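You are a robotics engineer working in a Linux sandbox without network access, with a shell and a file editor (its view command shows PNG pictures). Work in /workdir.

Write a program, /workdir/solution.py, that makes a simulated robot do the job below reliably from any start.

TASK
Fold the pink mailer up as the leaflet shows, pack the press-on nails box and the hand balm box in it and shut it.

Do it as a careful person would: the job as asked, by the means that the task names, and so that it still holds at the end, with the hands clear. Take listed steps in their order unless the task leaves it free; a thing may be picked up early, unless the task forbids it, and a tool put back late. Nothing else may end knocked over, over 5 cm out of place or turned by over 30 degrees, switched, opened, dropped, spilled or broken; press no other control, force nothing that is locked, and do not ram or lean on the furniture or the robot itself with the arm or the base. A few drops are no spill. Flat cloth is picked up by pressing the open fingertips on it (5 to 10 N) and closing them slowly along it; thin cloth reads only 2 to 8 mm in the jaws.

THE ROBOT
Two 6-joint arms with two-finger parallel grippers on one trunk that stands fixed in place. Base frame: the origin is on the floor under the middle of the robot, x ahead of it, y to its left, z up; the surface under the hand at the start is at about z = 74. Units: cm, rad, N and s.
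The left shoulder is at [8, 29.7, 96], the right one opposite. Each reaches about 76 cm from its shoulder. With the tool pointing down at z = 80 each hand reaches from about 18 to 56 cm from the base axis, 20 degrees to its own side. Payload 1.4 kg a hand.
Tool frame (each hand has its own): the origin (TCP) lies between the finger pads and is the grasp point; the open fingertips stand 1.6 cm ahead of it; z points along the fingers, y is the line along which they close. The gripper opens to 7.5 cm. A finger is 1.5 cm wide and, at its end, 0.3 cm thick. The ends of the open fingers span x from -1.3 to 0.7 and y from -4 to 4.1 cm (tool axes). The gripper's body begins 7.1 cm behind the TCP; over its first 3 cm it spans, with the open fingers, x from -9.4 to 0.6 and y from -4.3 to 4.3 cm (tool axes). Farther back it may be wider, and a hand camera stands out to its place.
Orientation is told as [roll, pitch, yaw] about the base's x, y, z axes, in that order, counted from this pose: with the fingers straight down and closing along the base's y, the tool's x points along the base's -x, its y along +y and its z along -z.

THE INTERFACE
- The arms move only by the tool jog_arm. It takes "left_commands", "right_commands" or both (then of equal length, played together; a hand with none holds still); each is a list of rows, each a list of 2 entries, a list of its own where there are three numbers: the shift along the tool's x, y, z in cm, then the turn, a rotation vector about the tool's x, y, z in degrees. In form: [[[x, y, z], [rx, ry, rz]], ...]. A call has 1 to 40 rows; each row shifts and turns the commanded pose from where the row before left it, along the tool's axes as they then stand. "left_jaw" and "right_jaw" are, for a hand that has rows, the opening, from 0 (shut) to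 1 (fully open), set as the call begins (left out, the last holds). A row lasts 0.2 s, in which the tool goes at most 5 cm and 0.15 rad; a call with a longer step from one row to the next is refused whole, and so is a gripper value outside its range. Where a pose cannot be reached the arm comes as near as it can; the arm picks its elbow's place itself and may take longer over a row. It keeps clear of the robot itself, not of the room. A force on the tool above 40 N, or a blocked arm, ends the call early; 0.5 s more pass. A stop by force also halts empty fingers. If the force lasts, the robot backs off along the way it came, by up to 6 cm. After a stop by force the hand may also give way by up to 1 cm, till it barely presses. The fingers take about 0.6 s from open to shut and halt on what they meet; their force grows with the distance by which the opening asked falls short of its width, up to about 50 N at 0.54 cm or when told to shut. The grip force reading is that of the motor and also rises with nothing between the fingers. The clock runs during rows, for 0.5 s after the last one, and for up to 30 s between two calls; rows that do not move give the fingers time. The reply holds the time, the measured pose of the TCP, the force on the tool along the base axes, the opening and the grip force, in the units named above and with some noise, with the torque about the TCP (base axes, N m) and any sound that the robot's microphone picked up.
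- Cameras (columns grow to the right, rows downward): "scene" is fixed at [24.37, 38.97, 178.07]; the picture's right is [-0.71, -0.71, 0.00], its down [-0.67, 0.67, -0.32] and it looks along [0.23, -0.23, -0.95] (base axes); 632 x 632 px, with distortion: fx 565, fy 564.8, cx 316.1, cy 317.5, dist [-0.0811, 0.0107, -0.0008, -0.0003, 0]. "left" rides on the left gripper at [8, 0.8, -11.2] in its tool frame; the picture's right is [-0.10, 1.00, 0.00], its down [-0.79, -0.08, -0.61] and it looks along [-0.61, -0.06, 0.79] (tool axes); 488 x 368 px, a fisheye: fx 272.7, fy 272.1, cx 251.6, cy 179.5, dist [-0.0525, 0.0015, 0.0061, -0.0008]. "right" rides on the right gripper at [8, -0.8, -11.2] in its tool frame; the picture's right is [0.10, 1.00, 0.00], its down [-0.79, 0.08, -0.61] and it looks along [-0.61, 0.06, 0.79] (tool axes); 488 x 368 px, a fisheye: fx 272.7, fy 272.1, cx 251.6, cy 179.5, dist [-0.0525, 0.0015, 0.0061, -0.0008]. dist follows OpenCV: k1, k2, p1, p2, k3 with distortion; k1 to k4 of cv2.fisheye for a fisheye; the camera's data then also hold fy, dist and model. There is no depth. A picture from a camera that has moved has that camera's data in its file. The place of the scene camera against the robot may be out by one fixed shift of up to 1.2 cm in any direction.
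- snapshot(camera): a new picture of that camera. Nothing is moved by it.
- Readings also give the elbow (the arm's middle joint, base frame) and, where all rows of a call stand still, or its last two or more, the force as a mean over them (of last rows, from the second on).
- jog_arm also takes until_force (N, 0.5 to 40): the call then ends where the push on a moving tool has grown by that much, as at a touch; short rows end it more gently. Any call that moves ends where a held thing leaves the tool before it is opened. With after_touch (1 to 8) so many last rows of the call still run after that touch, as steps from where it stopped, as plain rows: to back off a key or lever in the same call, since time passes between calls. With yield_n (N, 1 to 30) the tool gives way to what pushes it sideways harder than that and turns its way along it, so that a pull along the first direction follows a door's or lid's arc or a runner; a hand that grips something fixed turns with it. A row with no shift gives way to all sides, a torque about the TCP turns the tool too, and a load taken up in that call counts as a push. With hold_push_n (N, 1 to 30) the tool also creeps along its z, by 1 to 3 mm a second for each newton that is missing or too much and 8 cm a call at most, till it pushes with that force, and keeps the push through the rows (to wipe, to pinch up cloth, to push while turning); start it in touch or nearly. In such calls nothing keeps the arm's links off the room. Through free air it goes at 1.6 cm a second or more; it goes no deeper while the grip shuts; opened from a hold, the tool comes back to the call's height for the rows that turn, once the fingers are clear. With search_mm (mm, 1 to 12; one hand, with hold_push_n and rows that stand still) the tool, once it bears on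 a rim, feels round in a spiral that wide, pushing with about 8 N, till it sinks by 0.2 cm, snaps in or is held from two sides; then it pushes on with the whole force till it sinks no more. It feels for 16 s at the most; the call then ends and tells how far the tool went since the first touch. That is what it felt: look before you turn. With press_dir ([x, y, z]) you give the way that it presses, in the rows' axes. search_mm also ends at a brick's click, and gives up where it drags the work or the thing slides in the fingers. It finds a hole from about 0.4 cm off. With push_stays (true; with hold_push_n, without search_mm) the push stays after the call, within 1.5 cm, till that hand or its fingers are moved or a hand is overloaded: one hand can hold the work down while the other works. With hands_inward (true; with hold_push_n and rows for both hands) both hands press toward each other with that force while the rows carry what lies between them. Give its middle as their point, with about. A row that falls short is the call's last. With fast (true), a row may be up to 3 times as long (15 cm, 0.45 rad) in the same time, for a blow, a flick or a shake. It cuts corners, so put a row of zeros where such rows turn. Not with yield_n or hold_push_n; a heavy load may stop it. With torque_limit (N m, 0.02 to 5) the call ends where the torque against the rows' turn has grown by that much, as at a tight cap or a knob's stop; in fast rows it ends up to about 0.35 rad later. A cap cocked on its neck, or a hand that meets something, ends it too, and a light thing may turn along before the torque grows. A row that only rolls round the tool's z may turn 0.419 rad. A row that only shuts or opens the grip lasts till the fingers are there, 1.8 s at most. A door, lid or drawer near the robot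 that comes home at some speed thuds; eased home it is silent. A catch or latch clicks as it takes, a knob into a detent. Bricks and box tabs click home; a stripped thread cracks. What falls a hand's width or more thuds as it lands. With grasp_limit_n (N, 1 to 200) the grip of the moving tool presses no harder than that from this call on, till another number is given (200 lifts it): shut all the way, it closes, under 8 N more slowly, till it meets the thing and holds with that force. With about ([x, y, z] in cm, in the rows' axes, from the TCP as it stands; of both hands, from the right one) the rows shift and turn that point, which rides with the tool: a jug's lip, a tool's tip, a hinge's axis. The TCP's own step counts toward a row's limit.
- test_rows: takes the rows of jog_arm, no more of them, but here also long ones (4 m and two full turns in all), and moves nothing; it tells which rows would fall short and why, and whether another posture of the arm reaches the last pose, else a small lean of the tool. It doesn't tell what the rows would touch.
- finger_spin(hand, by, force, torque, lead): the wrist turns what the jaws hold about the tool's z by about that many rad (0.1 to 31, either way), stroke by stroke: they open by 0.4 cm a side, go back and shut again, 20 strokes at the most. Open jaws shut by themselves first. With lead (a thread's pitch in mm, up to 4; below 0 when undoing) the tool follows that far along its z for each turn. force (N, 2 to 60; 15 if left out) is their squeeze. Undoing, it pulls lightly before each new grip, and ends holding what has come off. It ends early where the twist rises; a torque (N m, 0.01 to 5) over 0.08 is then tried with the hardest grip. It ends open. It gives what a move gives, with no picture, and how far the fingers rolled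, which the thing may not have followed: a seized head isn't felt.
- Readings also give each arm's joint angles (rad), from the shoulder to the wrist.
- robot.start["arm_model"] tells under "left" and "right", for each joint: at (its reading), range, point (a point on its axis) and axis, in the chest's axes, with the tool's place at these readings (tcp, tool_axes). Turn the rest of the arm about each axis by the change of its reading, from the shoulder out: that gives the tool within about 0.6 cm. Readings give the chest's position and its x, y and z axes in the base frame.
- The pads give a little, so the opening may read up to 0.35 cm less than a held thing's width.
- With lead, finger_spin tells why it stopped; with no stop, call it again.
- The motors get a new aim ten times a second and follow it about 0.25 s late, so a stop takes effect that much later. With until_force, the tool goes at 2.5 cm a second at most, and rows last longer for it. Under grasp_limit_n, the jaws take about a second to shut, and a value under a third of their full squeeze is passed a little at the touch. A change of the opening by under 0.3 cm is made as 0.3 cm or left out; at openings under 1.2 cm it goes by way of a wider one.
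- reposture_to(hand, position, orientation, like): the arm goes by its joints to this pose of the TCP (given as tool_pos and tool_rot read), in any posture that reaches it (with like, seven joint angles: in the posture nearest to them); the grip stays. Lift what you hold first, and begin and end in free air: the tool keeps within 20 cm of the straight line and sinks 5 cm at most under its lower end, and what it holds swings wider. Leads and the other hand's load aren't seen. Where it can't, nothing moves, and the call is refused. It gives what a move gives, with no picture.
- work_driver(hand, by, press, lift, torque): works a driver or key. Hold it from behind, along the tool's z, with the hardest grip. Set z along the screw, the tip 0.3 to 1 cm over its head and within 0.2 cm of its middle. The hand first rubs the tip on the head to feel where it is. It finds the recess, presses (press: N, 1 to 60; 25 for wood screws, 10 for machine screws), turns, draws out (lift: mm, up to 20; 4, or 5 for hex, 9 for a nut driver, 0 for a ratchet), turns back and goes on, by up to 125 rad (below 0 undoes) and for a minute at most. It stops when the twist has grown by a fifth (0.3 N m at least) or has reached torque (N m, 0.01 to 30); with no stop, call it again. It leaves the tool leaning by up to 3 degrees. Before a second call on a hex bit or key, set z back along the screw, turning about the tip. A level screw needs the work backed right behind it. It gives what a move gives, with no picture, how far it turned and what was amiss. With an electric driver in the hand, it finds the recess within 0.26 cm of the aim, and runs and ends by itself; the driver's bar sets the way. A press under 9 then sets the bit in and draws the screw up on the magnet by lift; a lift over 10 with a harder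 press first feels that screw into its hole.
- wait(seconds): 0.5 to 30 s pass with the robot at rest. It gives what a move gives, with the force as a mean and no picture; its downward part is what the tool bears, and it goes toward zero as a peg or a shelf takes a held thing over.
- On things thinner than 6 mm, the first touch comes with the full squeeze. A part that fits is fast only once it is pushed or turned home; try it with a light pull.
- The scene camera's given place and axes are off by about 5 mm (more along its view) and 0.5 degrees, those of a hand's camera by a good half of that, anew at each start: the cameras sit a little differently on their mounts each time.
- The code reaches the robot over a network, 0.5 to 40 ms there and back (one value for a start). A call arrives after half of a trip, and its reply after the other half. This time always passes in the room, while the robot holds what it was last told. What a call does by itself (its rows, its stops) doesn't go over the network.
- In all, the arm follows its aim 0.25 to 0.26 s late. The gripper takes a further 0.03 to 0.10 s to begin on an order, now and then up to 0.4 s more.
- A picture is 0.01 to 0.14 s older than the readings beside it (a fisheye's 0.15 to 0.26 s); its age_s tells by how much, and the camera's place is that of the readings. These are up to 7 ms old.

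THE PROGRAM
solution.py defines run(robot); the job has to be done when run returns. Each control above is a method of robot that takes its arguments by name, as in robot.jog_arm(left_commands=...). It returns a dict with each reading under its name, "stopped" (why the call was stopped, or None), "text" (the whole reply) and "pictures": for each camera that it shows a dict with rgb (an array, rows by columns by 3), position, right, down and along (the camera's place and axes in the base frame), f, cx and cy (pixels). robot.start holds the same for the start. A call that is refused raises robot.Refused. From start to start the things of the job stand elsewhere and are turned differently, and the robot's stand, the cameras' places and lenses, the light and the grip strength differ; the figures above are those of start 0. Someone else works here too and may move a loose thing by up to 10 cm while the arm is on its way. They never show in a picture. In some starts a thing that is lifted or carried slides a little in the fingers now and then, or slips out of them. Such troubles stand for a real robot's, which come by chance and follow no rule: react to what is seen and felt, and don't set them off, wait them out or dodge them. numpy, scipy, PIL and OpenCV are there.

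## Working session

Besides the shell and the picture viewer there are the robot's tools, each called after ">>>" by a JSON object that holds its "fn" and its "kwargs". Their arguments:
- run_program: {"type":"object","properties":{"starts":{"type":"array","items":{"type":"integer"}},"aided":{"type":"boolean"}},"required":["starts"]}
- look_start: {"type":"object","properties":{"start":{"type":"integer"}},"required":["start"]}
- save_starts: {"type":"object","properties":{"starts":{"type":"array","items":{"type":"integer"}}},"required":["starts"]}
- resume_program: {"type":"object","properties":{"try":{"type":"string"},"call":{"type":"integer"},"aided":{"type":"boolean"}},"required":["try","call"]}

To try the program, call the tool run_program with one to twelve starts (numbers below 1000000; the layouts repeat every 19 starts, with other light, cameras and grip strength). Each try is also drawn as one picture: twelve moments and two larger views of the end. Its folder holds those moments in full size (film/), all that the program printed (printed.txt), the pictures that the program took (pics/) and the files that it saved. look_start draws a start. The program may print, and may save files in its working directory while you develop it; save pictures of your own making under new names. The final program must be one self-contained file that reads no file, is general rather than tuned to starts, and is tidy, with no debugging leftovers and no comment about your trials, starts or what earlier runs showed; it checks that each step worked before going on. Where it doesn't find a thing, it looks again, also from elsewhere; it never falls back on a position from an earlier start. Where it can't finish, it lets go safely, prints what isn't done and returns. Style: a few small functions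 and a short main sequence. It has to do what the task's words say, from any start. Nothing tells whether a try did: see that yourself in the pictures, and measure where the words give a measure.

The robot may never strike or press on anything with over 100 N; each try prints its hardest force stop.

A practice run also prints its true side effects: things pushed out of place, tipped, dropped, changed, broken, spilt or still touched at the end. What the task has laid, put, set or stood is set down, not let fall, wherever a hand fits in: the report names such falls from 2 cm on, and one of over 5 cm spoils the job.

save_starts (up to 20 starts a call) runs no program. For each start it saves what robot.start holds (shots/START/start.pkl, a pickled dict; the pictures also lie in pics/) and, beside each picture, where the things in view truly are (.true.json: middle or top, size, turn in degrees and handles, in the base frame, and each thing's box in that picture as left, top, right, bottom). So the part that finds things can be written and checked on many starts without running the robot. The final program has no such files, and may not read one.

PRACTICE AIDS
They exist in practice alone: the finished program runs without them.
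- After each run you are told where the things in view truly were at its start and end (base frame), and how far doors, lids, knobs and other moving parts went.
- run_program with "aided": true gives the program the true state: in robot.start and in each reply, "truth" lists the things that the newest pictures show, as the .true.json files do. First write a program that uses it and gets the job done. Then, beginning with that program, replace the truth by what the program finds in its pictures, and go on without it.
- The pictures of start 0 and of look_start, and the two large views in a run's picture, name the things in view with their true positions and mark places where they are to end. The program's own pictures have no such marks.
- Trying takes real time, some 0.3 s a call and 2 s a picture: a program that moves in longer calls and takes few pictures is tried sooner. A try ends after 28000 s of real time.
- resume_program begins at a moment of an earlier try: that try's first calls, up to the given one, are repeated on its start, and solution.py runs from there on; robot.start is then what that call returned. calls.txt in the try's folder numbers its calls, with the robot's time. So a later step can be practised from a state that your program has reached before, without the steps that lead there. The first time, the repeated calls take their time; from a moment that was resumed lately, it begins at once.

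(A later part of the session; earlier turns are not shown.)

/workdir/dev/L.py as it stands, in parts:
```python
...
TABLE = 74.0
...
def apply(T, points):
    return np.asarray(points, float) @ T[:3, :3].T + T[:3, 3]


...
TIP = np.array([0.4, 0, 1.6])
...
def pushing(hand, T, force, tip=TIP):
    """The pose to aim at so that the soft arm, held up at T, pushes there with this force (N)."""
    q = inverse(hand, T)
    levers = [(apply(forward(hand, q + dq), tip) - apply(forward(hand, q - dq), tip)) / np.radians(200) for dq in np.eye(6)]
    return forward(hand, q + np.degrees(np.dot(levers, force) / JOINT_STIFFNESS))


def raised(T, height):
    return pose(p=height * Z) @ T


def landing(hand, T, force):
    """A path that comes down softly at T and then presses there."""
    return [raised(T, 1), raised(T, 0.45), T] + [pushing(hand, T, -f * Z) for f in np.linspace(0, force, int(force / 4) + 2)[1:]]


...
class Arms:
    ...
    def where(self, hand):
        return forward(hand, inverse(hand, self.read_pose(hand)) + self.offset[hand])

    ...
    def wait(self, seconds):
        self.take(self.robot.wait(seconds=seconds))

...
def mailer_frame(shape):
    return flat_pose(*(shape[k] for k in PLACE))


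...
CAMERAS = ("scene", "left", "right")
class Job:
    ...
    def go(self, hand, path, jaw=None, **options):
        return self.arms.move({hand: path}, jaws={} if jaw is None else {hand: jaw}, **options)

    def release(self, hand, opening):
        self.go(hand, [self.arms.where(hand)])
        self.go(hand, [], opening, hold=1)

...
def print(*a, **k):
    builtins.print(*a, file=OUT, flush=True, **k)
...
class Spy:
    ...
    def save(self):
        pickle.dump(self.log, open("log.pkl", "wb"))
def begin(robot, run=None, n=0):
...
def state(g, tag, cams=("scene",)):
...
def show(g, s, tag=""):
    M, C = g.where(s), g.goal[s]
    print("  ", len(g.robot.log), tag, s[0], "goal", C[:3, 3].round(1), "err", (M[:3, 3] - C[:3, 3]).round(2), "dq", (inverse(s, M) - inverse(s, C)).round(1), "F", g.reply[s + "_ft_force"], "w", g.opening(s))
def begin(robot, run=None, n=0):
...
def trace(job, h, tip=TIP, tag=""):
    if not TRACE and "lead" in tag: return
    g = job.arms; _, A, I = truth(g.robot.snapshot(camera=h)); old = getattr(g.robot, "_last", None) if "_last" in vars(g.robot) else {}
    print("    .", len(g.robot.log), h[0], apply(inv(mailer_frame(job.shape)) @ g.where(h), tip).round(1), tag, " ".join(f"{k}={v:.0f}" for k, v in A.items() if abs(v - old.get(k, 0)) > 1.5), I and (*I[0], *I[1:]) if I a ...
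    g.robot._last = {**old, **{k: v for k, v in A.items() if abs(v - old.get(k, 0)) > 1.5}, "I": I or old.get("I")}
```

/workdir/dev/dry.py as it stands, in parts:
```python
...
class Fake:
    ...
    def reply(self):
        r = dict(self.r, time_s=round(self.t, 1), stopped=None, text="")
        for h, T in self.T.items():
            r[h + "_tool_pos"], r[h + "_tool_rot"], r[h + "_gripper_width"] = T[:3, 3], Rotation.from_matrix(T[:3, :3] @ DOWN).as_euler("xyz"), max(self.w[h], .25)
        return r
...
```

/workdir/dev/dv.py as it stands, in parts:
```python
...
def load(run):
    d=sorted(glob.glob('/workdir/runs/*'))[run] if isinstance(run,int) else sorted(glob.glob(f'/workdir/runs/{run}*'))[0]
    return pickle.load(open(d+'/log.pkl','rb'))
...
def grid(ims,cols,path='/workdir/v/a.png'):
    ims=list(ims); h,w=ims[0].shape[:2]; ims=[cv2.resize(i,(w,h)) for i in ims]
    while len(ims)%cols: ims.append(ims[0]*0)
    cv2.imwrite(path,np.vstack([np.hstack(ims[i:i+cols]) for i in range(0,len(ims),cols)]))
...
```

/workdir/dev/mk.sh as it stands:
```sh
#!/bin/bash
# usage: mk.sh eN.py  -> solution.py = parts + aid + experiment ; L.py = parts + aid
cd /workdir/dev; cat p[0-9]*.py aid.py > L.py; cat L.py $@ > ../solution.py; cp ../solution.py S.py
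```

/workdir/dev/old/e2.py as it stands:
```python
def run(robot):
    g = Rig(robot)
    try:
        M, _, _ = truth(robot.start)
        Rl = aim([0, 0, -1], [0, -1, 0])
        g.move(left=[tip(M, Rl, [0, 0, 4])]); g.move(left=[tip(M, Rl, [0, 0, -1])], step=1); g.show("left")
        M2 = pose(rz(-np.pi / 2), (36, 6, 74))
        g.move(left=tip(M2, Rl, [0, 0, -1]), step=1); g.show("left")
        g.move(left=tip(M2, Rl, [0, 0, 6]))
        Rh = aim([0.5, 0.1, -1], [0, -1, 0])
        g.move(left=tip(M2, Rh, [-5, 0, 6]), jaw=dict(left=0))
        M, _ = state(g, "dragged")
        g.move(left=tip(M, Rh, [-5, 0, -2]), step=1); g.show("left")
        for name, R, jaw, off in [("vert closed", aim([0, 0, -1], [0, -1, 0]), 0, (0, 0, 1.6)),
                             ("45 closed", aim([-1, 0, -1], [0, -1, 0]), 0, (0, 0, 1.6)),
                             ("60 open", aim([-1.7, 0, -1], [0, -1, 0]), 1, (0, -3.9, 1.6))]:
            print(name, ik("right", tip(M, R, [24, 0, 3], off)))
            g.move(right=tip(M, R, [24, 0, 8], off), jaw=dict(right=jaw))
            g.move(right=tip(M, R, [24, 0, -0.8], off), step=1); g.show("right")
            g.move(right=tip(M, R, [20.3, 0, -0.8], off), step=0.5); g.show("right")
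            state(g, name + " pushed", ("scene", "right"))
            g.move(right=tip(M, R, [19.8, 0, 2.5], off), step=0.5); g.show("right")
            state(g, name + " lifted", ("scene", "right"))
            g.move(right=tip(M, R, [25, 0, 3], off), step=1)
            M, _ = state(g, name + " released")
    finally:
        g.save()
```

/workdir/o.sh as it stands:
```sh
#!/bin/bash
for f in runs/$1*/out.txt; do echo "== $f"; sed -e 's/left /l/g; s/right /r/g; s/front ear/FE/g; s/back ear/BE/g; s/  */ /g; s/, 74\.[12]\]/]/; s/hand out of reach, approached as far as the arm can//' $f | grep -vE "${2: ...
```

```bash
cd /workdir/dev; cat dry.py ov.py dv.py
```

```text
"""Kinematic dry run: job = dry(spot, folds); call steps; prints per move: joint room, hand-hand gap, table/plate clearance, card hits."""
import robot_dev, sys
import S
from S import *
from scipy.spatial import cKDTree
def hand_points(hand, w):
    P, tag = [], []
    for b in np.arange(0, 8.8, 0.5):
        x0 = np.interp(b, [0, 5, 6.5], [-.55, -5.3, -9.4]); th = np.interp(b, [0, 7.3], [.3, 2.85])
        for x in np.linspace(x0, .6, int((.6 - x0) / .5) + 2):
            for s in (-1, 1):
                for t in np.linspace(0, th, int(th / .6) + 2):
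                    P.append((x, s * (w / 2 + t), 1.6 - b)); tag.append("tip" if b < 1.1 else "fing")
    for x in np.arange(-9.4, .7, 1):
        for y in np.linspace(-4.3, 4.3, 9):
            for z in (-7.1, -8.1, -9.1, -10.1): P.append((x, y, z)); tag.append("body")
    for a in range(0, 360, 20):
        for z in np.arange(-10, -20.1, -1): P.append((-4.4 + 3.1 * cos(a), 3.1 * sin(a), z)); tag.append("motor")
        for e in range(-75, 76, 25): P.append((8 + 1.9 * cos(a) * cos(e), -.8 * SIDE[hand] + 1.9 * sin(a) * cos(e), -11.6 + 1.9 * sin(e))); tag.append("cam")
    for t in np.linspace(0, 1, 16): P.append((-1.5 + 9.5 * t, 0, -13 + 1.4 * t)); tag.append("cam")
    return np.array(P), np.array(tag)
def card_hits(P, tag, shape, margin=0.0):
    out = {}
    for n, F in panel_frames(shape).items():
        if n is None: continue
        Q = apply(inv(F), P); o = np.array(PANELS[n][2], np.float32)
        near = np.nonzero((abs(Q[:, 2]) < 0.27) & (Q[:, 0] > o[:, 0].min() - margin) & (Q[:, 0] < o[:, 0].max() + margin) & (Q[:, 1] > o[:, 1].min() - margin) & (Q[:, 1] < o[:, 1].max() + margin) & ((tag != "tip") | (P[:, 2] > TABLE + 1)))[0]
        if abs(F[2, 2]) > .99 and F[2, 3] < TABLE + .5: continue
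        for i in near:
            d = cv2.pointPolygonTest(o, (float(Q[i, 0]), float(Q[i, 1])), True)
            if d > -margin: out[n + ":" + tag[i]] = max(out.get(n + ":" + tag[i], -9), d)
    return out
class Fake:
    Refused = ValueError
    def __init__(self):
        self.start = pickle.load(open("/workdir/shots/8/start.pkl", "rb")); self.r = dict(self.start); self.t = 0; self.log = []; self.verbose = True; self.was = None; self.worst = {}
        self.T = {h: pose(Rotation.from_euler("xyz", self.r[h + "_tool_rot"]).as_matrix() @ DOWN, self.r[h + "_tool_pos"]) for h in HANDS}; self.w = dict.fromkeys(HANDS, 7.5); self.trace = []
    def reply(self):
        r = dict(self.r, time_s=round(self.t, 1), stopped=None, text="")
        for h, T in self.T.items():
            r[h + "_tool_pos"], r[h + "_tool_rot"], r[h + "_gripper_width"] = T[:3, 3], Rotation.from_matrix(T[:3, :3] @ DOWN).as_euler("xyz"), max(self.w[h], .25)
        return r
    def wait(self, seconds): self.t += seconds; return self.reply()
    def reposture_to(self, hand, position, orientation):
        self.T[hand] = pose(Rotation.from_euler("xyz", orientation).as_matrix() @ DOWN, position); self.t += 1.5; return self.reply()
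    def jog_arm(self, **kw):
        n = max(len(kw.get(h + "_commands", [])) for h in HANDS); self.t += .2 * n + .5
        wide = {h: hand_points(h, self.w[h])[0] for h in HANDS}
        for h in HANDS:
            if h + "_jaw" in kw:
                assert h + "_commands" in kw and 0 <= kw[h + "_jaw"] <= 1
                self.w[h] = 5.5 if kw.get("grasp_limit_n") == 7.9 else 7.5 * kw[h + "_jaw"]
        H = {h: hand_points(h, self.w[h]) for h in HANDS}; m = {}; hits = {}
        def low(k, v): m[k] = min(m.get(k, 99), v)
        for k in range(n):
            P = {}
            for h in HANDS:
                if h + "_commands" in kw:
                    p, r = kw[h + "_commands"][k]; assert norm(p) <= 5 and norm(r) <= 8.59
                    self.T[h] = self.T[h] @ pose(turn(r), p)
                P[h] = apply(self.T[h], H[h][0]); tag = H[h][1]
                if h + "_commands" in kw:
                    low("table", P[h][(tag != "tip") & (tag != "fing"), 2].min() - TABLE)
                    Q = np.vstack([P[h], apply(self.T[h], wide[h])]); low("plate", np.maximum(Q[:, 0] - 15, Q[:, 2] - 84.5).min())
                for key, d in card_hits(P[h], tag, self.job.shape, .4).items() if h + '_commands' in kw or self.job.shape != self.was else ():
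                    key = h[0].upper() + ">" + key; hits[key] = max(hits.get(key, (-9, 0)), (round(d, 1), k))
            low("hands", cKDTree(P["left"][::2]).query(P["right"][::2])[0].min())
            self.trace.append((dict(self.T), dict(self.w), dict(self.job.shape)))
        m.update(self.room); self.room.clear(); self.was = dict(self.job.shape)
        f = sys._getframe(1); names = []
        while f:
            if f.f_code.co_name not in ("move", "go", "<module>"): names.append(f"{f.f_code.co_name}:{f.f_lineno - f.f_code.co_firstlineno}")
            f = f.f_back
        lim = dict(table=1, plate=1.8, hands=2.2); names = [x for x in names[::-1] if not x.startswith(("run:", "check:", "<"))]
        where = ">".join(names[-3:] if names and names[-1].startswith("travel") else names[-2:]).replace(">travel:5", "T"); self.seen[where] = self.seen.get(where, 0) + (where != getattr(self, "last", 0)); self.last = where
        rec = REPORT.setdefault((where, self.seen[where]), {"#": len(self.trace)})
        for k, v in m.items():
            if v < lim.get(k, 4) and (k == "table") == self.nominal: rec[k] = min(rec.get(k, (99,)), (round(v, 1), self.name))
        for k, v in hits.items():
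            if self.nominal and v[0] > -0.25 and (self.verbose or not k.endswith("tip")) and not (k.endswith("fing") and k[:-4] + "tip" in hits and not self.verbose): rec[k] = max(rec.get(k, (-9,)), (v[0], self.name + str(v[1])))
        return self.reply()
def dry(spot, verbose=True, **folds):
    R = Fake(); job = R.job = Job(R); R.verbose = verbose; R.room = {}
    job.shape.update(zip(PLACE, spot)); job.shape.update({k.replace("_", " "): v for k, v in folds.items()})
    old = job.arms.command
    def command(h, T):
        q = inverse(h, T); room = np.minimum(q - JOINT_LOW, JOINT_HIGH - q); k = f"{h[0]}J{room.argmin() + 1}"
        R.room[k] = min(R.room.get(k, 99), room.min() - 10 * norm((forward(h, q) - T)[:3, 3])); return old(h, T)
    job.arms.command = command
    job.arms.where = lambda h: UNPUSH.get(job.arms.goal[h].round(3).tobytes(), job.arms.goal[h])
    job.track = lambda *a, **k: 1.0
    S.trace = S.mark = S.show = S.probe = lambda *a, **k: 0
    S.state = lambda *a, **k: (None, {})
    for h, s in SIDE.items(): job.arms.reposture(h, job.tip(aim((-.3 * s, .3, -1), (s, -1, 0)), (12 * s, 0, 10)))
    R.seen, R.nominal, R.name = {}, False, ""
    return job
def draw(items, eyes=((-60, 0, 20), (0, -60, 12), (0.1, 0, 60)), path="/workdir/v/a.png", scale=8, size=(400, 300), centre=(0, 3, 6)):
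    """items: list of (T dict, w dict, shape); orthographic views from base-frame directions."""
    rows = []
    for T, w, shape in items:
        ims = []
        for e in eyes:
            f = unit(e); r = unit(np.cross(Z, f)); u = np.cross(f, r); c = apply(mailer_frame(shape), centre)
            px = lambda P: np.round(np.c_[(P - c) @ r * scale + size[0] / 2, size[1] / 2 - (P - c) @ u * scale]).astype(np.int32)
            im = np.full((size[1], size[0], 3), 255, np.uint8)
            for h in T:
                for x, y in px(apply(T[h], hand_points(h, w[h])[0])): cv2.circle(im, (int(x), int(y)), 1, (220, 160, 100) if h == "left" else (120, 200, 120), -1)
            for n, F in panel_frames(shape).items():
                if n: cv2.polylines(im, [px(apply(F, EDGES[n]))], True, (120, 0, 220), 1, cv2.LINE_AA)
            ims.append(im)
        rows.append(np.hstack(ims))
    cv2.imwrite(path, np.vstack(rows))

REPORT = {}; UNPUSH = {}; LAG = S.JOINT_LAG
ALL = dict(a=(35.5, 8, -87), b=(34.4, 22, -94), c=(37, 16, -82), d=(34.3, 17, -79), e=(35, 14, -90), f=(36.5, 15.5, -86), g=(33.7, 12.5, -94))
def check(program, verbose=False, spots=getattr(S, "SPOTS", "abcd"), **folds):
    real, loud = S.pushing, S.print; S.print = lambda *a, **k: None
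    for name in spots:
        for nominal in (False, True):
            S.JOINT_LAG = LAG * (not nominal)
            S.pushing = (lambda h, T, *a: T) if nominal else lambda h, T, *a: (P := real(h, T, *a), UNPUSH.update({P.round(3).tobytes(): T}))[0]
            job = dry(ALL[name], verbose, **folds); job.arms.robot.nominal, job.arms.robot.name = nominal, name; job.arms.robot.save = lambda: 0
            program(job)
    S.pushing, S.print = real, loud
    for (where, k), rec in REPORT.items():
        if len(rec) > 1: print(f"#{rec.pop('#')} {where}({k})", " ".join(f"{key}={v[0]}{v[1]}" for key, v in rec.items()))
    print("time", round(job.arms.robot.t)); REPORT.clear()
    return job
"""ov.py RUN cols scale idx... : logged pictures with the estimated model (blue) and hand tips (green)"""
from dv import *
L=load(sys.argv[1]); cols=int(sys.argv[2]); k=float(sys.argv[3]); ims=[]
def logged_view(e):
    c=list(e['r']['pictures'])[0]; v=View(e['r']['pictures'][c]); J,E=e['extra']
    if c=='scene': v.frame=nudged(v.frame,E['scene_error'])
    else: v.frame=forward(c,inverse(c,v.frame@inv(E['mount'][c]))+e['arms']['offset'][c])@pose(p=E['shift'][c])@E['mount'][c]
    return c,v
for a in sys.argv[4:]:
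    i=int(a.rstrip('n'))-1; e=L[i]; c,v=logged_view(e)
    nxt=[x for x in L[i:] if x['name']!='snapshot']
    sh=(nxt[0] if nxt else e)['extra'][0]['shape']
    im=overlay(v,[] if a.endswith('n') else mailer_faces(sh,v.frame[:3,3]),k=2 if c=='scene' else 1)
    if c=='scene':
        x,y=(v.pixels(apply(mailer_frame(sh),(0,4,2)))*2).astype(int); x=np.clip(x,244,im.shape[1]-244); y=np.clip(y,184,im.shape[0]-184); im=im[y-184:y+184,x-244:x+244].copy()
    cv2.putText(im,f"{i+1} {c}",(5,18),0,.6,(0,255,255),2); ims.append(cv2.resize(im,(int(488*k),int(368*k)),interpolation=cv2.INTER_AREA))
grid(ims,cols)
import robot_dev
from L import *
import glob, time, json
def load(run):
    d=sorted(glob.glob('/workdir/runs/*'))[run] if isinstance(run,int) else sorted(glob.glob(f'/workdir/runs/{run}*'))[0]
    return pickle.load(open(d+'/log.pkl','rb'))
NAME={"F":"front","B":"back","lid":"lid","T":"tuck"}
for c,s in (("L","left"),("R","right")):
    NAME.update({c+"o":s+" outer",c+"t":s+" rim",c+"i":s+" inner",c+"F":s+" front ear",c+"B":s+" back ear",c+"w":s+" wing"})
LONG={"pink mailer "+k:NAME[v] for k,v in SHORT.items()}
def true_shape(things_lists, shape=None):
    sh=dict(shape or FLAT); piv={}; c=None
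    for T in things_lists:
        for t in T or []:
            if t['name']=='pink mailer': c=t; sh.update(x=t['centre'][0],y=t['centre'][1],yaw=t['yaw'])
            elif 'now' in t: sh[LONG[t['name']]]=t['now']; piv[LONG[t['name']]]=t
    if 'x' not in sh: return sh
    use=[n for n in piv if 'ear' not in n and 'wing' not in n]
    def res(p):
        f=panel_frames(dict(sh,x=p[0],y=p[1],yaw=p[2]))
        return np.concatenate([f[n][:2,3]-piv[n]['pivot'][:2] for n in use]+[[p[0]-sh['x'],p[1]-sh['y'],(p[2]-sh['yaw'])*0.1]])
    p=least_squares(res,[sh['x'],sh['y'],sh['yaw']]).x
    return dict(sh,x=p[0],y=p[1],yaw=p[2])
def overlay(view,faces,frame=None,col=(255,0,0),im=None,k=1):
    if im is None: im=cv2.resize(view.picture['rgb'][:,:,::-1],None,fx=k,fy=k,interpolation=cv2.INTER_CUBIC)
    for f in faces: cv2.polylines(im,[np.round(((view.pixels(f,frame)+.5)*k-.5)*8).astype(np.int32)],True,col,1,cv2.LINE_AA,3)
    return im
def grid(ims,cols,path='/workdir/v/a.png'):
    ims=list(ims); h,w=ims[0].shape[:2]; ims=[cv2.resize(i,(w,h)) for i in ims]
    while len(ims)%cols: ims.append(ims[0]*0)
    cv2.imwrite(path,np.vstack([np.hstack(ims[i:i+cols]) for i in range(0,len(ims),cols)]))
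def nudge(p): return pose(turn(p[:3]),p[3:6])
def rpose(r,h): return pose(Rotation.from_euler("xyz", r[h + "_tool_rot"]).as_matrix() @ DOWN, r[h + "_tool_pos"])
def logged_view(e):
    c=list(e['r']['pictures'])[0]; v=View(e['r']['pictures'][c]); J,E=e['extra']
    if c=='scene': v.frame=nudged(v.frame,E['scene_error'])
    else: v.frame=forward(c,inverse(c,v.frame@inv(E['mount'][c]))+e['arms']['offset'][c])@pose(p=E['shift'][c])@E['mount'][c]
    return c,v
def replay_job(L, calls):
    """A job whose eyes show logged pictures."""
    job=Job.__new__(Job); vars(job).update(copy.deepcopy(L[calls[0]-1]['extra'][0])); V=dict(logged_view(L[i-1]) for i in calls)
    job.eyes=type('E',(),{'look':staticmethod(lambda c:V[c])})(); return job,V
```

```bash
cd /workdir; ./o.sh 038 '^$' 240; python3 - <<'E'
import json,glob
f=sorted(glob.glob('/workdir/shots/0/pics/*scene*.true.json'))[0]
d=json.load(open(f))
for t in (d if isinstance(d,list) else d.get('things',d)):
    print(t)
E
```

```text
== runs/038_start0/out.txt
## 203 t=247.8 back 65 ([35.2, 17.6], -81.0, 0) F=89 B=64 Rt=1 Li=18 RF=100 LF=100 RB=100 LB=89
## 206 t=254.3 back 31 ([35.2, 17.6], -81.0, 0) F=89 B=30 Rt=1 RF=100 LF=100 RB=100 LB=90
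## 212 t=262.3 back 87 ([35.1, 17.6], -81.0, 0) F=89 B=73 Rt=1 Li=18 RF=100 LF=100 RB=100 LB=89
@@ 217 t=267.3 raised | est 34.4 17.2 -80.8 LB=98 B=72 | true ([35.1, 17.5], -81.0, 0) F=89 B=73 Rt=1 Ri=13 Li=18 LF=100 RB=100 LB=89
## 220 t=274.8 back 35 ([35.1, 17.4], -80.0, 0) F=89 B=37 Rt=1 Ri=13 Li=18 LF=100 LB=89
## 229 t=286.9 back 87 ([34.9, 17.4], -79.0, 0) F=89 B=87 Rt=1 Li=18 RF=100 LF=100 RB=100 LB=89 lid=-7
@@ 234 t=291.2 raised | est 34.3 17.1 -79.3 LB=98 B=87 | true ([34.9, 17.4], -79.0, 0) F=89 B=87 Rt=1 Ri=13 Li=18 LF=100 LB=89 lid=-1
## 236 t=294.9 back 88 ([34.9, 17.4], -79.0, 0) F=89 B=89 Rt=1 Ri=13 Li=18 LF=100 LB=89 lid=-1
@@ 236 t=294.9 held | est 34.3 17.1 -79.3 LB=98 B=88 | true ([34.9, 17.4], -79.0, 0) F=89 B=89 Rt=1 Ri=13 Li=18 LF=100 LB=89 lid=-1
0.8504901960784313
@@ 240 t=296.7 side | est 34.3 17.0 -79.3 LB=98 B=87 | true ([34.9, 17.4], -79.0, 0) F=89 B=89 Rt=1 Ri=13 Li=18 LF=100 LB=89 lid=-1
 253 r goal [37.1 5. 85.5] err [ 0.27 -0.1 0.05] dq [-0.1 0. 0. -0.4 0.5 -0.1] F [-2.8, -7.2, -0.2] w 6.02
## 254 t=319.0 upr([34.8, 17.5], -80.0, 0) B=89 Ro=78 Rt=6 Ri=21 Li=18 LF=100 RB=100 LB=90
 . 256 r [ 7.3 1.2 10.2] 100 LB=90 Ri=20 Rt=6 LF=100 Ro=90 RB=100 B=89 RF=100 (34.8, 17.5, 74.2, -80.0, 0)
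 . 258 r [6.3 1. 9.5] 120 Ri=31 Rt=13 (34.8, 17.5, 74.1, -80.0, 0)
 . 260 r [5.3 1.2 8.8] 140 Ri=38 Rt=24 
 . 262 r [4.5 1.3 7.4] 160 Rt=42 Ri=41 
 . 264 r [4.4 1.3 5.8] 180 Rt=65 Li=18 
 . 266 r [4.1 1.4 4.6] 200 Rt=79 Ro=85 RB=96 RF=98 
 . 268 r [4.7 1.5 3.5] 220 Ri=46 Rt=87 Ro=87 RB=93 RF=94 F=90 
 . 270 r [5.7 1.5 2.6] 240 Ri=50 Rt=98 RB=90 RF=90 
 271 r goal [36.4 8.3 77.1] err [0.51 0.69 1.1 ] dq [ 0.1 -0.7 -0.8 -0.3 0.5 0. ] F [1.2, 5.8, -0.4] w 0.86
## 273 t=328.9 pinched ([34.9, 17.5], -79.0, 0) B=87 Ro=90 Rt=72 Ri=108 Li=18 RF=90 LF=100 RB=90 LB=90
@@ 273 t=328.9 rolled | est 34.3 17.0 -79.3 Ri=90 LB=98 Rt=90 B=90 | true ([34.9, 17.5], -79.0, 0) B=87 Ro=90 Rt=72 Ri=108 Li=18 RF=90 LF=100 RB=90 LB=90
0.8901098901098901
@@ 281 t=336.1 side | est 34.2 17.5 -78.9 Ri=90 Rt=90 B=84 | true ([34.9, 17.5], -79.0, 0) F=88 B=83 Ro=90 Rt=72 Ri=108 Li=18 RF=90 RB=90
 294 l goal [32.4 29.7 85.5] err [0.28 0.33 0.43] dq [-0.3 -0.4 -0.6 0.4 0.7 -0.1] F [5.5, 2.7, 0.8] w 6.0
## 295 t=357.8 upr([35.2, 17.2], -79.0, 0) B=83 Ro=90 Lo=76 Rt=72 Lt=4 Ri=108 Li=25 RF=90 RB=90 LB=90
 . 297 l [-7.6 1.4 10.6] 100 Ri=108 Ro=90 Rt=72 Li=25 Lt=4 Lo=86 (35.2, 17.2, 74.2, -79.0, 0)
 . 299 l [-6.2 1.3 9.7] 120 Li=35 Lt=8 Lo=91 (35.2, 17.2, 74.1, -79.0, 0)
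 . 301 l [-5.3 1.2 8.6] 140 Li=48 Lt=15 LB=93 
 . 303 l [-4.8 1.2 7.3] 160 Lt=19 Li=64 
 . 305 l [-4.7 1. 5.6] 180 Li=89 
 . 307 l [-4.3 1.4 4.6] 200 Li=106 Lt=16 Lo=83 (35.2, 17.2, 74.2, -79.0, 0)
 . 309 l [-4.5 1.9 3.9] 220 Li=112 Lo=89 LB=99 B=84 
 . 311 l [-6. 1.5 2.6] 240 Li=133 LB=90 LF=92 
 312 l goal [32.9 26.4 77.1] err [ 0.53 -0.3 0.65] dq [ 0.5 -1.3 -0.5 0.6 0.2 -0.2] F [-3.3, -4.2, 8.9] w 0.84
## 314 t=366.7 pinched ([35.2, 17.2], -79.0, 0) Ro=90 Lo=90 Rt=72 Lt=56 Ri=108 Li=123 RF=90 LF=90 RB=90 LB=90
@@ 314 t=366.7 rolled | est 34.2 17.5 -78.9 Li=90 Ri=90 Rt=90 Lt=90 | true ([35.2, 17.2], -79.0, 0) Ro=90 Lo=90 Rt=72 Lt=56 Ri=108 Li=123 RF=90 LF=90 RB=90 LB=90
0.8148893360160966
@@ 325 t=376.4 tray | est 34.7 16.5 -83.7 Rt=90 Lt=90 Li=90 Ri=90 Lo=90 | true ([35.2, 16.6], -83.0, 0) Ro=90 Lo=52 Rt=70 Lt=30 Ri=109 Li=70 RF=90 LF=90 RB=90 LB=87
0.4020618556701031
@@ 329 t=381.4 hover | est 34.0 16.9 -86.6 Li=90 Lt=90 Lo=90 Rt=90 Ri=90 | true ([35.2, 16.6], -83.0, 0) Ro=90 Lo=52 Rt=70 Lt=30 Ri=109 Li=70 RF=90 LF=90 LB=87
 . 331 l [-9.8 -0.2 5.9] Li=85 Lt=35 LB=73 Lo=38 LF=90 Rt=47 Ri=64 Ro=52 F=88 (35.2, 16.6, 74.3, -83.0, 1)
 331 l goal [29.8 27.3 79.2] err [ 3.47 -0.41 2.36] dq [-0.3 -3.4 -2.9 -1. -1.3 0. ] F [0.3, 0.2, 21.1] w 3.48
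0.23893805309734514
@@ 340 t=393.0 hover | est 33.8 17.4 -83.8 Ri=90 Rt=90 Ro=90 B=84 Lt=90 Li=90 | true ([35.1, 16.6], -83.0, 0) F=88 B=46 Ro=50 Rt=46 Lt=30 Ri=60 Li=70 RF=90 LF=90 RB=87 lid=-1
 . 342 r [13.1 -3.5 0.5] RF=80 Ro=23 Ri=68 Rt=51 RB=81 B=44 Lt=30 Li=69 (33.6, 12.0, 74.1, -79.0, 0)
 342 r goal [31. 2.5 75.1] err [0.97 1.52 1.12] dq [ 0. -1.3 -0.6 -2.1 -0.7 -0.2] F [-1.9, -0.1, 5.1] w 3.44
0.7956204379562044
@@ 352 t=404.1 pressed | est 32.7 11.7 -79.6 Ri=90 Rt=90 RF=90 Ro=90 Lt=90 Li=90 RB=90 Lo=90 LB=90 | true ([33.6, 12.0], -79.0, 0) F=87 Ro=37 Lo=42 Rt=46 Lt=30 Ri=60 Li=69 RF=81 LF=90 RB=81 LB=81
{'name': 'pink mailer', 'centre': [34.7, 26.0, 74.1], 'size': [18.6, 11.3, 0.3], 'yaw': -59.0, 'tilt': 0, 'foot_top_z': [74.0, 74.3], 'box': [280, 380, 357, 472]}
{'name': 'press-on nails box', 'centre': [57.0, -14.2, 75.6], 'size': [9.5, 5.2, 1.7], 'yaw': 16.0, 'tilt': 0, 'foot_top_z': [74.8, 76.5], 'box': [358, 179, 411, 222]}
{'name': 'pink mailer inside', 'top': [35.0, 26.2, 74.3], 'size': [14.2, 8.6], 'yaw': -59.0}
{'name': 'hand balm box', 'centre': [54.5, -5.2, 75.6], 'size': [10.0, 4.0, 1.7], 'yaw': 16.0, 'tilt': 0, 'foot_top_z': [74.8, 76.5], 'box': [336, 215, 390, 256]}
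{'name': 'guest towel', 'centre': [28.6, -39.0, 76.1], 'corners': [[23.8, -32.6, 76.4], [21.4, -46.2, 75.6], [36.5, -49.0, 74.6], [39.0, -34.4, 74.8]], 'top_z': 80.5, 'own_corners': [[24.2, -34.2, 74.3], [30.2, -40.5, 74.6], [36.5, -49.0, 74.6], [33.8, -28.4, 74.5]], 'lies_open': 0.35, 'box': [508, 165, 610, 249]}
{'name': 'pink mailer front wall', 'centre': [27.3, 21.7, 74.1], 'moves': 'turns', 'axis': [-0.51, 0.86, 0.0], 'pivot': [29.8, 23.1, 74.1], 'now': 0.0, 'shut_open': [90.0, 0.0], 'box': [341, 405, 383, 480]}
{'name': 'pink mailer back wall', 'centre': [42.1, 30.4, 74.1], 'moves': 'turns', 'axis': [0.51, -0.86, 0.0], 'pivot': [39.5, 28.9, 74.1], 'now': -0.0, 'shut_open': [90.0, 0.0], 'box': [249, 358, 295, 455]}
{'name': 'pink mailer right outer wall', 'centre': [40.9, 15.5, 74.1], 'moves': 'turns', 'axis': [-0.86, -0.51, 0.0], 'pivot': [39.4, 18.0, 74.1], 'now': -0.0, 'shut_open': [90.0, 0.0]}
{'name': 'pink mailer right front ear', 'centre': [33.3, 11.8, 74.1], 'handles': [[34.6, 10.4, 74.1]], 'moves': 'turns', 'axis': [-0.86, -0.51, 0.0], 'pivot': [31.8, 13.9, 74.1], 'now': -0.0, 'shut_open': [90.0, 0.0], 'box': [384, 353, 393, 362]}
{'name': 'pink mailer right back ear', 'centre': [47.8, 20.4, 74.1], 'handles': [[48.4, 18.5, 74.1]], 'moves': 'turns', 'axis': [-0.86, -0.51, 0.0], 'pivot': [46.7, 22.7, 74.1], 'now': 0.0, 'shut_open': [90.0, 0.0]}
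{'name': 'pink mailer left outer wall', 'centre': [28.4, 36.6, 74.1], 'moves': 'turns', 'axis': [0.86, 0.51, 0.0], 'pivot': [29.9, 34.0, 74.1], 'now': -0.0, 'shut_open': [90.0, 0.0], 'box': [271, 457, 341, 506]}
{'name': 'pink mailer right wall top', 'centre': [42.6, 12.7, 74.1], 'moves': 'turns', 'axis': [-0.86, -0.51, 0.0], 'pivot': [42.4, 13.0, 74.1], 'now': 0.0, 'shut_open': [90.0, 0.0]}
{'name': 'pink mailer left front ear', 'centre': [21.6, 31.6, 74.1], 'handles': [[20.9, 33.5, 74.1]], 'moves': 'turns', 'axis': [0.86, 0.51, 0.0], 'pivot': [22.7, 29.4, 74.1], 'now': -0.0, 'shut_open': [90.0, 0.0], 'box': [336, 472, 372, 506]}
{'name': 'pink mailer left back ear', 'centre': [36.1, 40.2, 74.1], 'handles': [[34.7, 41.7, 74.1]], 'moves': 'turns', 'axis': [0.86, 0.51, 0.0], 'pivot': [37.5, 38.1, 74.1], 'now': 0.0, 'shut_open': [90.0, 0.0], 'box': [248, 446, 279, 482]}
{'name': 'pink mailer left wall top', 'centre': [26.8, 39.3, 74.1], 'moves': 'turns', 'axis': [0.86, 0.51, 0.0], 'pivot': [27.0, 39.0, 74.1], 'now': 0.0, 'shut_open': [90.0, 0.0], 'box': [272, 489, 331, 508]}
{'name': 'pink mailer right inner wall', 'centre': [44.2, 10.0, 74.1], 'handles': [[45.2, 8.2, 74.1]], 'moves': 'turns', 'axis': [-0.86, -0.51, 0.0], 'pivot': [42.7, 12.4, 74.1], 'now': 0.0, 'shut_open': [90.0, 0.0], 'box': [353, 310, 375, 339]}
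```

View /workdir/start0/pics/000_scene.png

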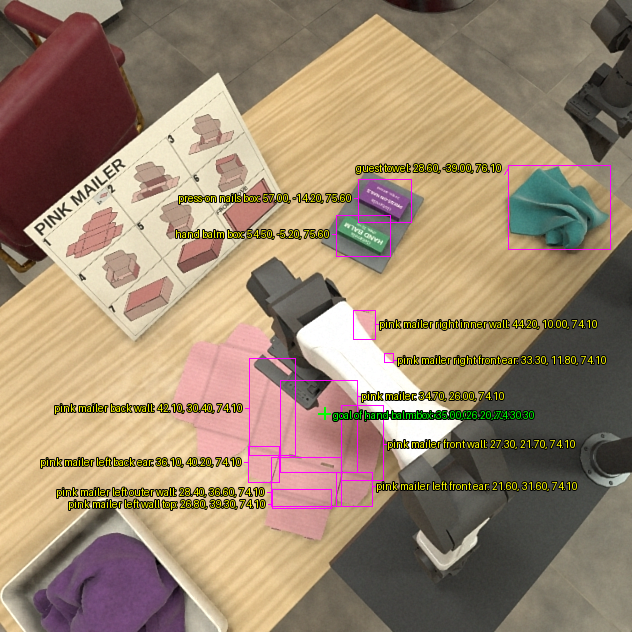

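```bash
cd /workdir/dev; python3 - <<'E'
import pickle,glob,re,collections
c=collections.Counter()
for f in sorted(glob.glob('/workdir/runs/03[6-8]*/log.pkl')):
    for e in pickle.load(open(f,'rb')):
        for k in e['r']: c[k]+=1
print(c)
E
cat > e9.py <<'E'


TRACE = False
FOLDS = dict(front=90, back=88, left_front_ear=100, right_front_ear=90, left_back_ear=90, right_back_ear=90, left_inner=14, right_inner=90, right_rim=90, right_outer=90)
def steps(job):
    h = "right"
    job.go(h, [job.arms.where(h)]); job.go(h, [job.arms.where(h)])
    W = job.arms.where(h)
    print(apply(inv(mailer_frame(job.shape)) @ W, TIP))
    job.go(h, [], 2.5, hold=1)
    trace(job, h, TIP, "released")
    top = raised(W, TABLE + 6.2 - apply(W, TIP)[2])
    job.go(h, [raised(top, 1.5)])
    job.go(h, [], 0, hold=2)
    trace(job, h, TIP, "above")
    job.go(h, landing(h, top, 3))
    for f in (3, 6, 10, 15, 20, 26):
        job.go(h, [pushing(h, top, -f * Z)], hold=1)
        trace(job, h, TIP, f"{f} N"); show(job.arms, h); print(repr(job.arms.reply["text"][-200:]))
    job.go(h, [top, raised(top, 3)])
    trace(job, h, TIP, "off")
    state(job.arms, "off", CAMERAS)
    job.release("left", 3.5)
    job.arms.wait(3)
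    state(job.arms, "let go", CAMERAS)


def run(robot):
    job = begin(robot, "038_start0", 273)
    try:
        steps(job)
    finally:
        job.arms.robot.save()
E
./mk.sh e9.py
```

```text
Counter({'stopped': 929, 'text': 929, 'truth': 929, 'time_s': 595, 'left_tool_pos': 595, 'left_tool_rot': 595, 'left_ft_force': 595, 'left_wrist_torque': 595, 'left_gripper_width': 595, 'left_finger_force': 595, 'left_joint angles': 595, 'left_elbow': 595, 'right_tool_pos': 595, 'right_tool_rot': 595, 'right_ft_force': 595, 'right_wrist_torque': 595, 'right_gripper_width': 595, 'right_finger_force': 595, 'right_joint angles': 595, 'right_elbow': 595, 'chest position': 595, 'chest axes': 595, 'pictures': 503, "left joints allow a turn about the tool's z of": 372, 'taken': 334, "right joints allow a turn about the tool's z of": 272, 'left_mean force': 110, 'right_mean force': 110, 'left hand out of reach, approached as far as the arm can': 7, 'stopped in row 1 (right hand)': 1})
```

>>> {"fn": "resume_program", "kwargs": {"try": "038_start0", "call": 273, "aided": true}}

```text
start 0: the program ran to its end; ended at 348 s after 31 calls; force stops 0; side effects: order box right roll is still touched; picture: runs/039_start0/film.png
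truly, at the start (base frame, cm): pink mailer middle [34.7, 26.0, 74.1], turned -59.0 degrees; press-on nails box middle [57.0, -14.2, 75.6], turned 16.0 degrees; pink mailer inside top [35.0, 26.2, 74.3], turned -59.0 degrees; hand balm box middle [54.5, -5.2, 75.6], turned 16.0 degrees; guest towel middle [28.6, -39.0, 76.1], its own corners [[24.2, -34.2, 74.3], [30.2, -40.5, 74.6], [36.5, -49.0, 74.6], [33.8, -28.4, 74.5]], 35% lying open; pink mailer front wall middle [27.3, 21.7, 74.1], turned to 0.0 degrees (shut 90.0, open 0.0); pink mailer back wall middle [42.1, 30.4, 74.1], turned to -0.0 degrees (shut 90.0, open 0.0); pink mailer right outer wall middle [40.9, 15.5, 74.1], turned to -0.0 degrees (shut 90.0, open 0.0); pink mailer right front ear middle [33.3, 11.8, 74.1], turned to -0.0 degrees (shut 90.0, open 0.0); pink mailer right back ear middle [47.8, 20.4, 74.1], turned to 0.0 degrees (shut 90.0, open 0.0); pink mailer left outer wall middle [28.4, 36.6, 74.1], turned to -0.0 degrees (shut 90.0, open 0.0); pink mailer right wall top middle [42.6, 12.7, 74.1], turned to 0.0 degrees (shut 90.0, open 0.0); pink mailer left front ear middle [21.6, 31.6, 74.1], turned to -0.0 degrees (shut 90.0, open 0.0); pink mailer left back ear middle [36.1, 40.2, 74.1], turned to 0.0 degrees (shut 90.0, open 0.0); pink mailer left wall top middle [26.8, 39.3, 74.1], turned to 0.0 degrees (shut 90.0, open 0.0); pink mailer right inner wall middle [44.2, 10.0, 74.1], turned to 0.0 degrees (shut 90.0, open 0.0)
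truly, at the end (base frame, cm): pink mailer middle [35.2, 18.5, 74.1], turned -83.0 degrees; press-on nails box middle [57.0, -14.2, 75.6], turned 16.0 degrees; hand balm box middle [54.5, -5.2, 75.6], turned 16.0 degrees; pink mailer left back ear middle [39.8, 28.1, 77.9], turned to 89.9 degrees (shut 90.0, open 0.0); pink mailer left front ear middle [30.8, 26.6, 77.0], turned to 99.6 degrees (shut 90.0, open 0.0); pink mailer right outer wall middle [36.5, 7.6, 76.5], turned to 54.4 degrees (shut 90.0, open 0.0); pink mailer right wall top middle [36.7, 5.9, 79.2], turned to 42.3 degrees (shut 90.0, open 0.0); pink mailer left outer wall middle [33.7, 30.7, 74.2], turned to 0.1 degrees (shut 90.0, open 0.0); pink mailer right front ear middle [33.0, 9.2, 77.0], turned to 89.5 degrees (shut 90.0, open 0.0); pink mailer right inner wall middle [36.4, 8.5, 80.8], turned to 56.8 degrees (shut 90.0, open 0.0); pink mailer left wall top middle [33.3, 33.9, 74.2], turned to -0.5 degrees (shut 90.0, open 0.0); pink mailer back wall middle [42.8, 19.5, 76.2], turned to 46.0 degrees (shut 90.0, open 0.0); pink mailer front wall middle [29.5, 17.8, 77.0], turned to 87.5 degrees (shut 90.0, open 0.0); pink mailer left inner wall middle [32.9, 36.9, 75.0], turned to 18.2 degrees (shut 90.0, open 0.0); pink mailer right back ear middle [42.1, 10.1, 77.9], turned to 86.4 degrees (shut 90.0, open 0.0); pink mailer left lid wing middle [47.4, 30.4, 82.3], turned to -0.0 degrees (shut 90.0, open 0.0)
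truly, parts that move: pink mailer front wall turns from 90 (shut) to 0 (open) degrees: 0 at the start, 0 to 89.3 on the way, 87.5 at the end; pink mailer back wall turns from 90 (shut) to 0 (open) degrees: -0 at the start, -0 to 88.7 on the way, 46 at the end; pink mailer right outer wall turns from 90 (shut) to 0 (open) degrees: -0 at the start, -0 to 90.7 on the way, 54.4 at the end; pink mailer right front ear turns from 90 (shut) to 0 (open) degrees: -0 at the start, -0 to 99.9 on the way, 89.5 at the end; pink mailer right back ear turns from 90 (shut) to 0 (open) degrees: 0 at the start, 0 to 100.4 on the way, 86.4 at the end; pink mailer left outer wall turns from 90 (shut) to 0 (open) degrees: -0 at the start, -0 to 0.3 on the way, 0.1 at the end; pink mailer right wall top turns from 90 (shut) to 0 (open) degrees: 0 at the start, 0 to 98.1 on the way, 42.3 at the end; pink mailer left front ear turns from 90 (shut) to 0 (open) degrees: -0 at the start, -0 to 99.8 on the way, 99.6 at the end
```

```bash
cd /workdir; ./o.sh 039 "^'" 240
```

```text
== runs/039_start0/out.txt
[8.41 1.95 2.81]
 . 277 r [8.2 2.1 2.9] released LB=89 Ri=109 Ro=90 Rt=70 RB=90 RF=90 LF=100 B=87 (35.0, 17.5, 74.1, -79.0, 0)
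 . 280 r [8.4 2.2 7.9] above 
 . 283 r [8.5 2. 6.5] 3 N (34.9, 17.5, 74.1, -79.0, 0)
 283 r goal [36.1 8. 80.1] err [0.97 0.92 1.86] dq [-0.1 -1.5 -0.6 -1.5 0.9 -0.4] F [-1.0, 0.4, 6.4] w 0.0
"ht_elbow: [15.9, -14.5, 116.7]\nrjoints allow a turn about the tool's z of: [1.396, -2.793]\nchest position: [0.0, 0.01, 96.0]\nchest axes: [[1.0, 0.0, 0.0001], [0.0, 1.0, 0.0], [-0.0001, 0.0, 1.0]]"
 . 285 r [8.4 1.9 6.4] 6 N 
 285 r goal [35.2 7. 78.7] err [1.83 1.96 3.2 ] dq [-0.1 -2.4 -1.4 -3.1 1.5 -0.4] F [-1.2, 0.1, 9.7] w 0.0
"ht_elbow: [15.9, -14.5, 116.7]\nrjoints allow a turn about the tool's z of: [1.396, -2.793]\nchest position: [0.0, 0.01, 96.0]\nchest axes: [[1.0, 0.0, 0.0001], [0.0, 1.0, 0.0], [-0.0001, 0.0, 1.0]]"
 . 287 r [8.4 1.8 6.3] 10 N 
 287 r goal [33.9 5.5 76.9] err [3. 3.42 4.88] dq [ 0. -3.7 -2.2 -5.4 2.6 -0.3] F [-1.2, 0.1, 12.8] w 0.0
"[15.88, -14.4, 116.6]\nrjoints allow a turn about the tool's z of: [1.396, -2.793]\nchest position: [-0.01, 0.01, 96.0]\nchest axes: [[1.0, 0.0, 0.0002], [0.0, 1.0, 0.0001], [-0.0002, -0.0001, 1.0]]"
 . 289 r [8.5 1.7 6.1] 15 N 
 289 r goal [32.2 3.6 74.9] err [4.56 5.22 6.72] dq [ 0.1 -5.4 -3.2 -8.1 4. -0.3] F [-0.5, 0.1, 18.7] w 0.0
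" [16.0, -14.4, 116.61]\nrjoints allow a turn about the tool's z of: [1.396, -2.793]\nchest position: [-0.01, 0.0, 96.0]\nchest axes: [[1.0, 0.0, 0.0003], [0.0, 1.0, 0.0001], [-0.0003, -0.0001, 1.0]]"
 . 291 r [8.6 1.4 5.8] 20 N 
 291 r goal [30.4 1.6 73.1] err [6.12 7.09 8.19] dq [ 0.1 -6.9 -4.1 -10.8 5.2 -0.4] F [-2.2, -2.5, 23.1] w 0.0
" [16.0, -14.4, 116.61]\nrjoints allow a turn about the tool's z of: [1.396, -2.793]\nchest position: [-0.02, 0.0, 96.0]\nchest axes: [[1.0, 0.0, 0.0003], [0.0, 1.0, 0.0001], [-0.0003, -0.0001, 1.0]]"
!! call 292 None [('r', "row 1 (row 1: the arm would meet the robot's body; short by 0.6 cm and 0.017 rad)")]
 . 293 r [8.7 1.3 5.6] 26 N 
 293 r goal [36.4 8.6 81.1] err [0. 0. 0.] dq [0. 0. 0. 0. 0. 0.] F [-2.3, -1.5, 24.3] w 0.0
"by 0.6 cm and 0.017 rad)\nrjoints allow a turn about the tool's z of: [0.0, -2.793]\nchest position: [-0.02, 0.0, 96.0]\nchest axes: [[1.0, 0.0, 0.0003], [0.0, 1.0, 0.0001], [-0.0003, -0.0001, 1.0]]"
 . 295 r [11.7 -1.5 2.6] off Li=18 (34.9, 17.5, 74.2, -79.0, 0)
## 298 t=342.2 off ([34.9, 17.5], -79.0, 0) F=88 B=87 Ro=90 Rt=70 Ri=108 Li=18 RF=90 LF=100 RB=90 LB=89
## 304 t=347.9 let go ([35.2, 18.5], -83.0, 0) F=88 B=46 Ro=54 Rt=42 Ri=57 Li=18 RF=90 LF=100 RB=86 LB=90
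```

```bash
cd /workdir/dev; python3 - <<'E'
from dv import *
L=load('039')
ims=[]
for i in (277,280,285,291,297,298):
    e=L[i-1]; c=list(e['r']['pictures'])[0]
    im=e['r']['pictures'][c]['rgb'][:,:,::-1].copy(); cv2.putText(im,f"{i} {c}",(5,18),0,.6,(0,255,255),2); ims.append(im)
    print(i,[(t['name'][12:],t['centre'],t.get('now')) for t in e['r']['truth'] if 'right' in t['name'] and 'ear' not in t['name']])
grid(ims,3)
E
```

```text
277 [('right inner wall', [36.6, 9.0, 77.3], 109.0), ('right outer wall', [36.8, 8.3, 77.1], 89.8), ('right wall top', [36.7, 8.7, 80.1], 69.5), ('right lid wing', [43.1, 8.6, 85.5], 0.3)]
280 [('right wall top', [36.7, 8.7, 80.1], 69.5), ('right inner wall', [36.6, 9.0, 77.3], 109.0), ('right lid wing', [43.1, 8.6, 85.5], 0.3), ('right outer wall', [36.8, 8.3, 77.1], 89.8)]
285 [('right wall top', [36.7, 8.7, 80.1], 69.7), ('right inner wall', [36.6, 9.0, 77.3], 108.7), ('right outer wall', [36.8, 8.3, 77.1], 89.8), ('right lid wing', [43.1, 8.6, 85.5], 0.3)]
291 [('right wall top', [36.7, 8.7, 80.1], 70.0), ('right inner wall', [36.6, 9.0, 77.3], 108.3), ('right outer wall', [36.8, 8.3, 77.1], 89.8), ('right lid wing', [43.1, 8.6, 85.5], 0.3)]
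297 [('right outer wall', [36.7, 8.3, 77.1], 89.8), ('right inner wall', [36.6, 9.0, 77.3], 108.5), ('right wall top', [36.7, 8.6, 80.1], 69.7)]
298 [('right outer wall', [36.7, 8.3, 77.1], 89.8), ('right inner wall', [36.6, 9.0, 77.3], 108.5), ('right wall top', [36.7, 8.6, 80.1], 69.7)]
```

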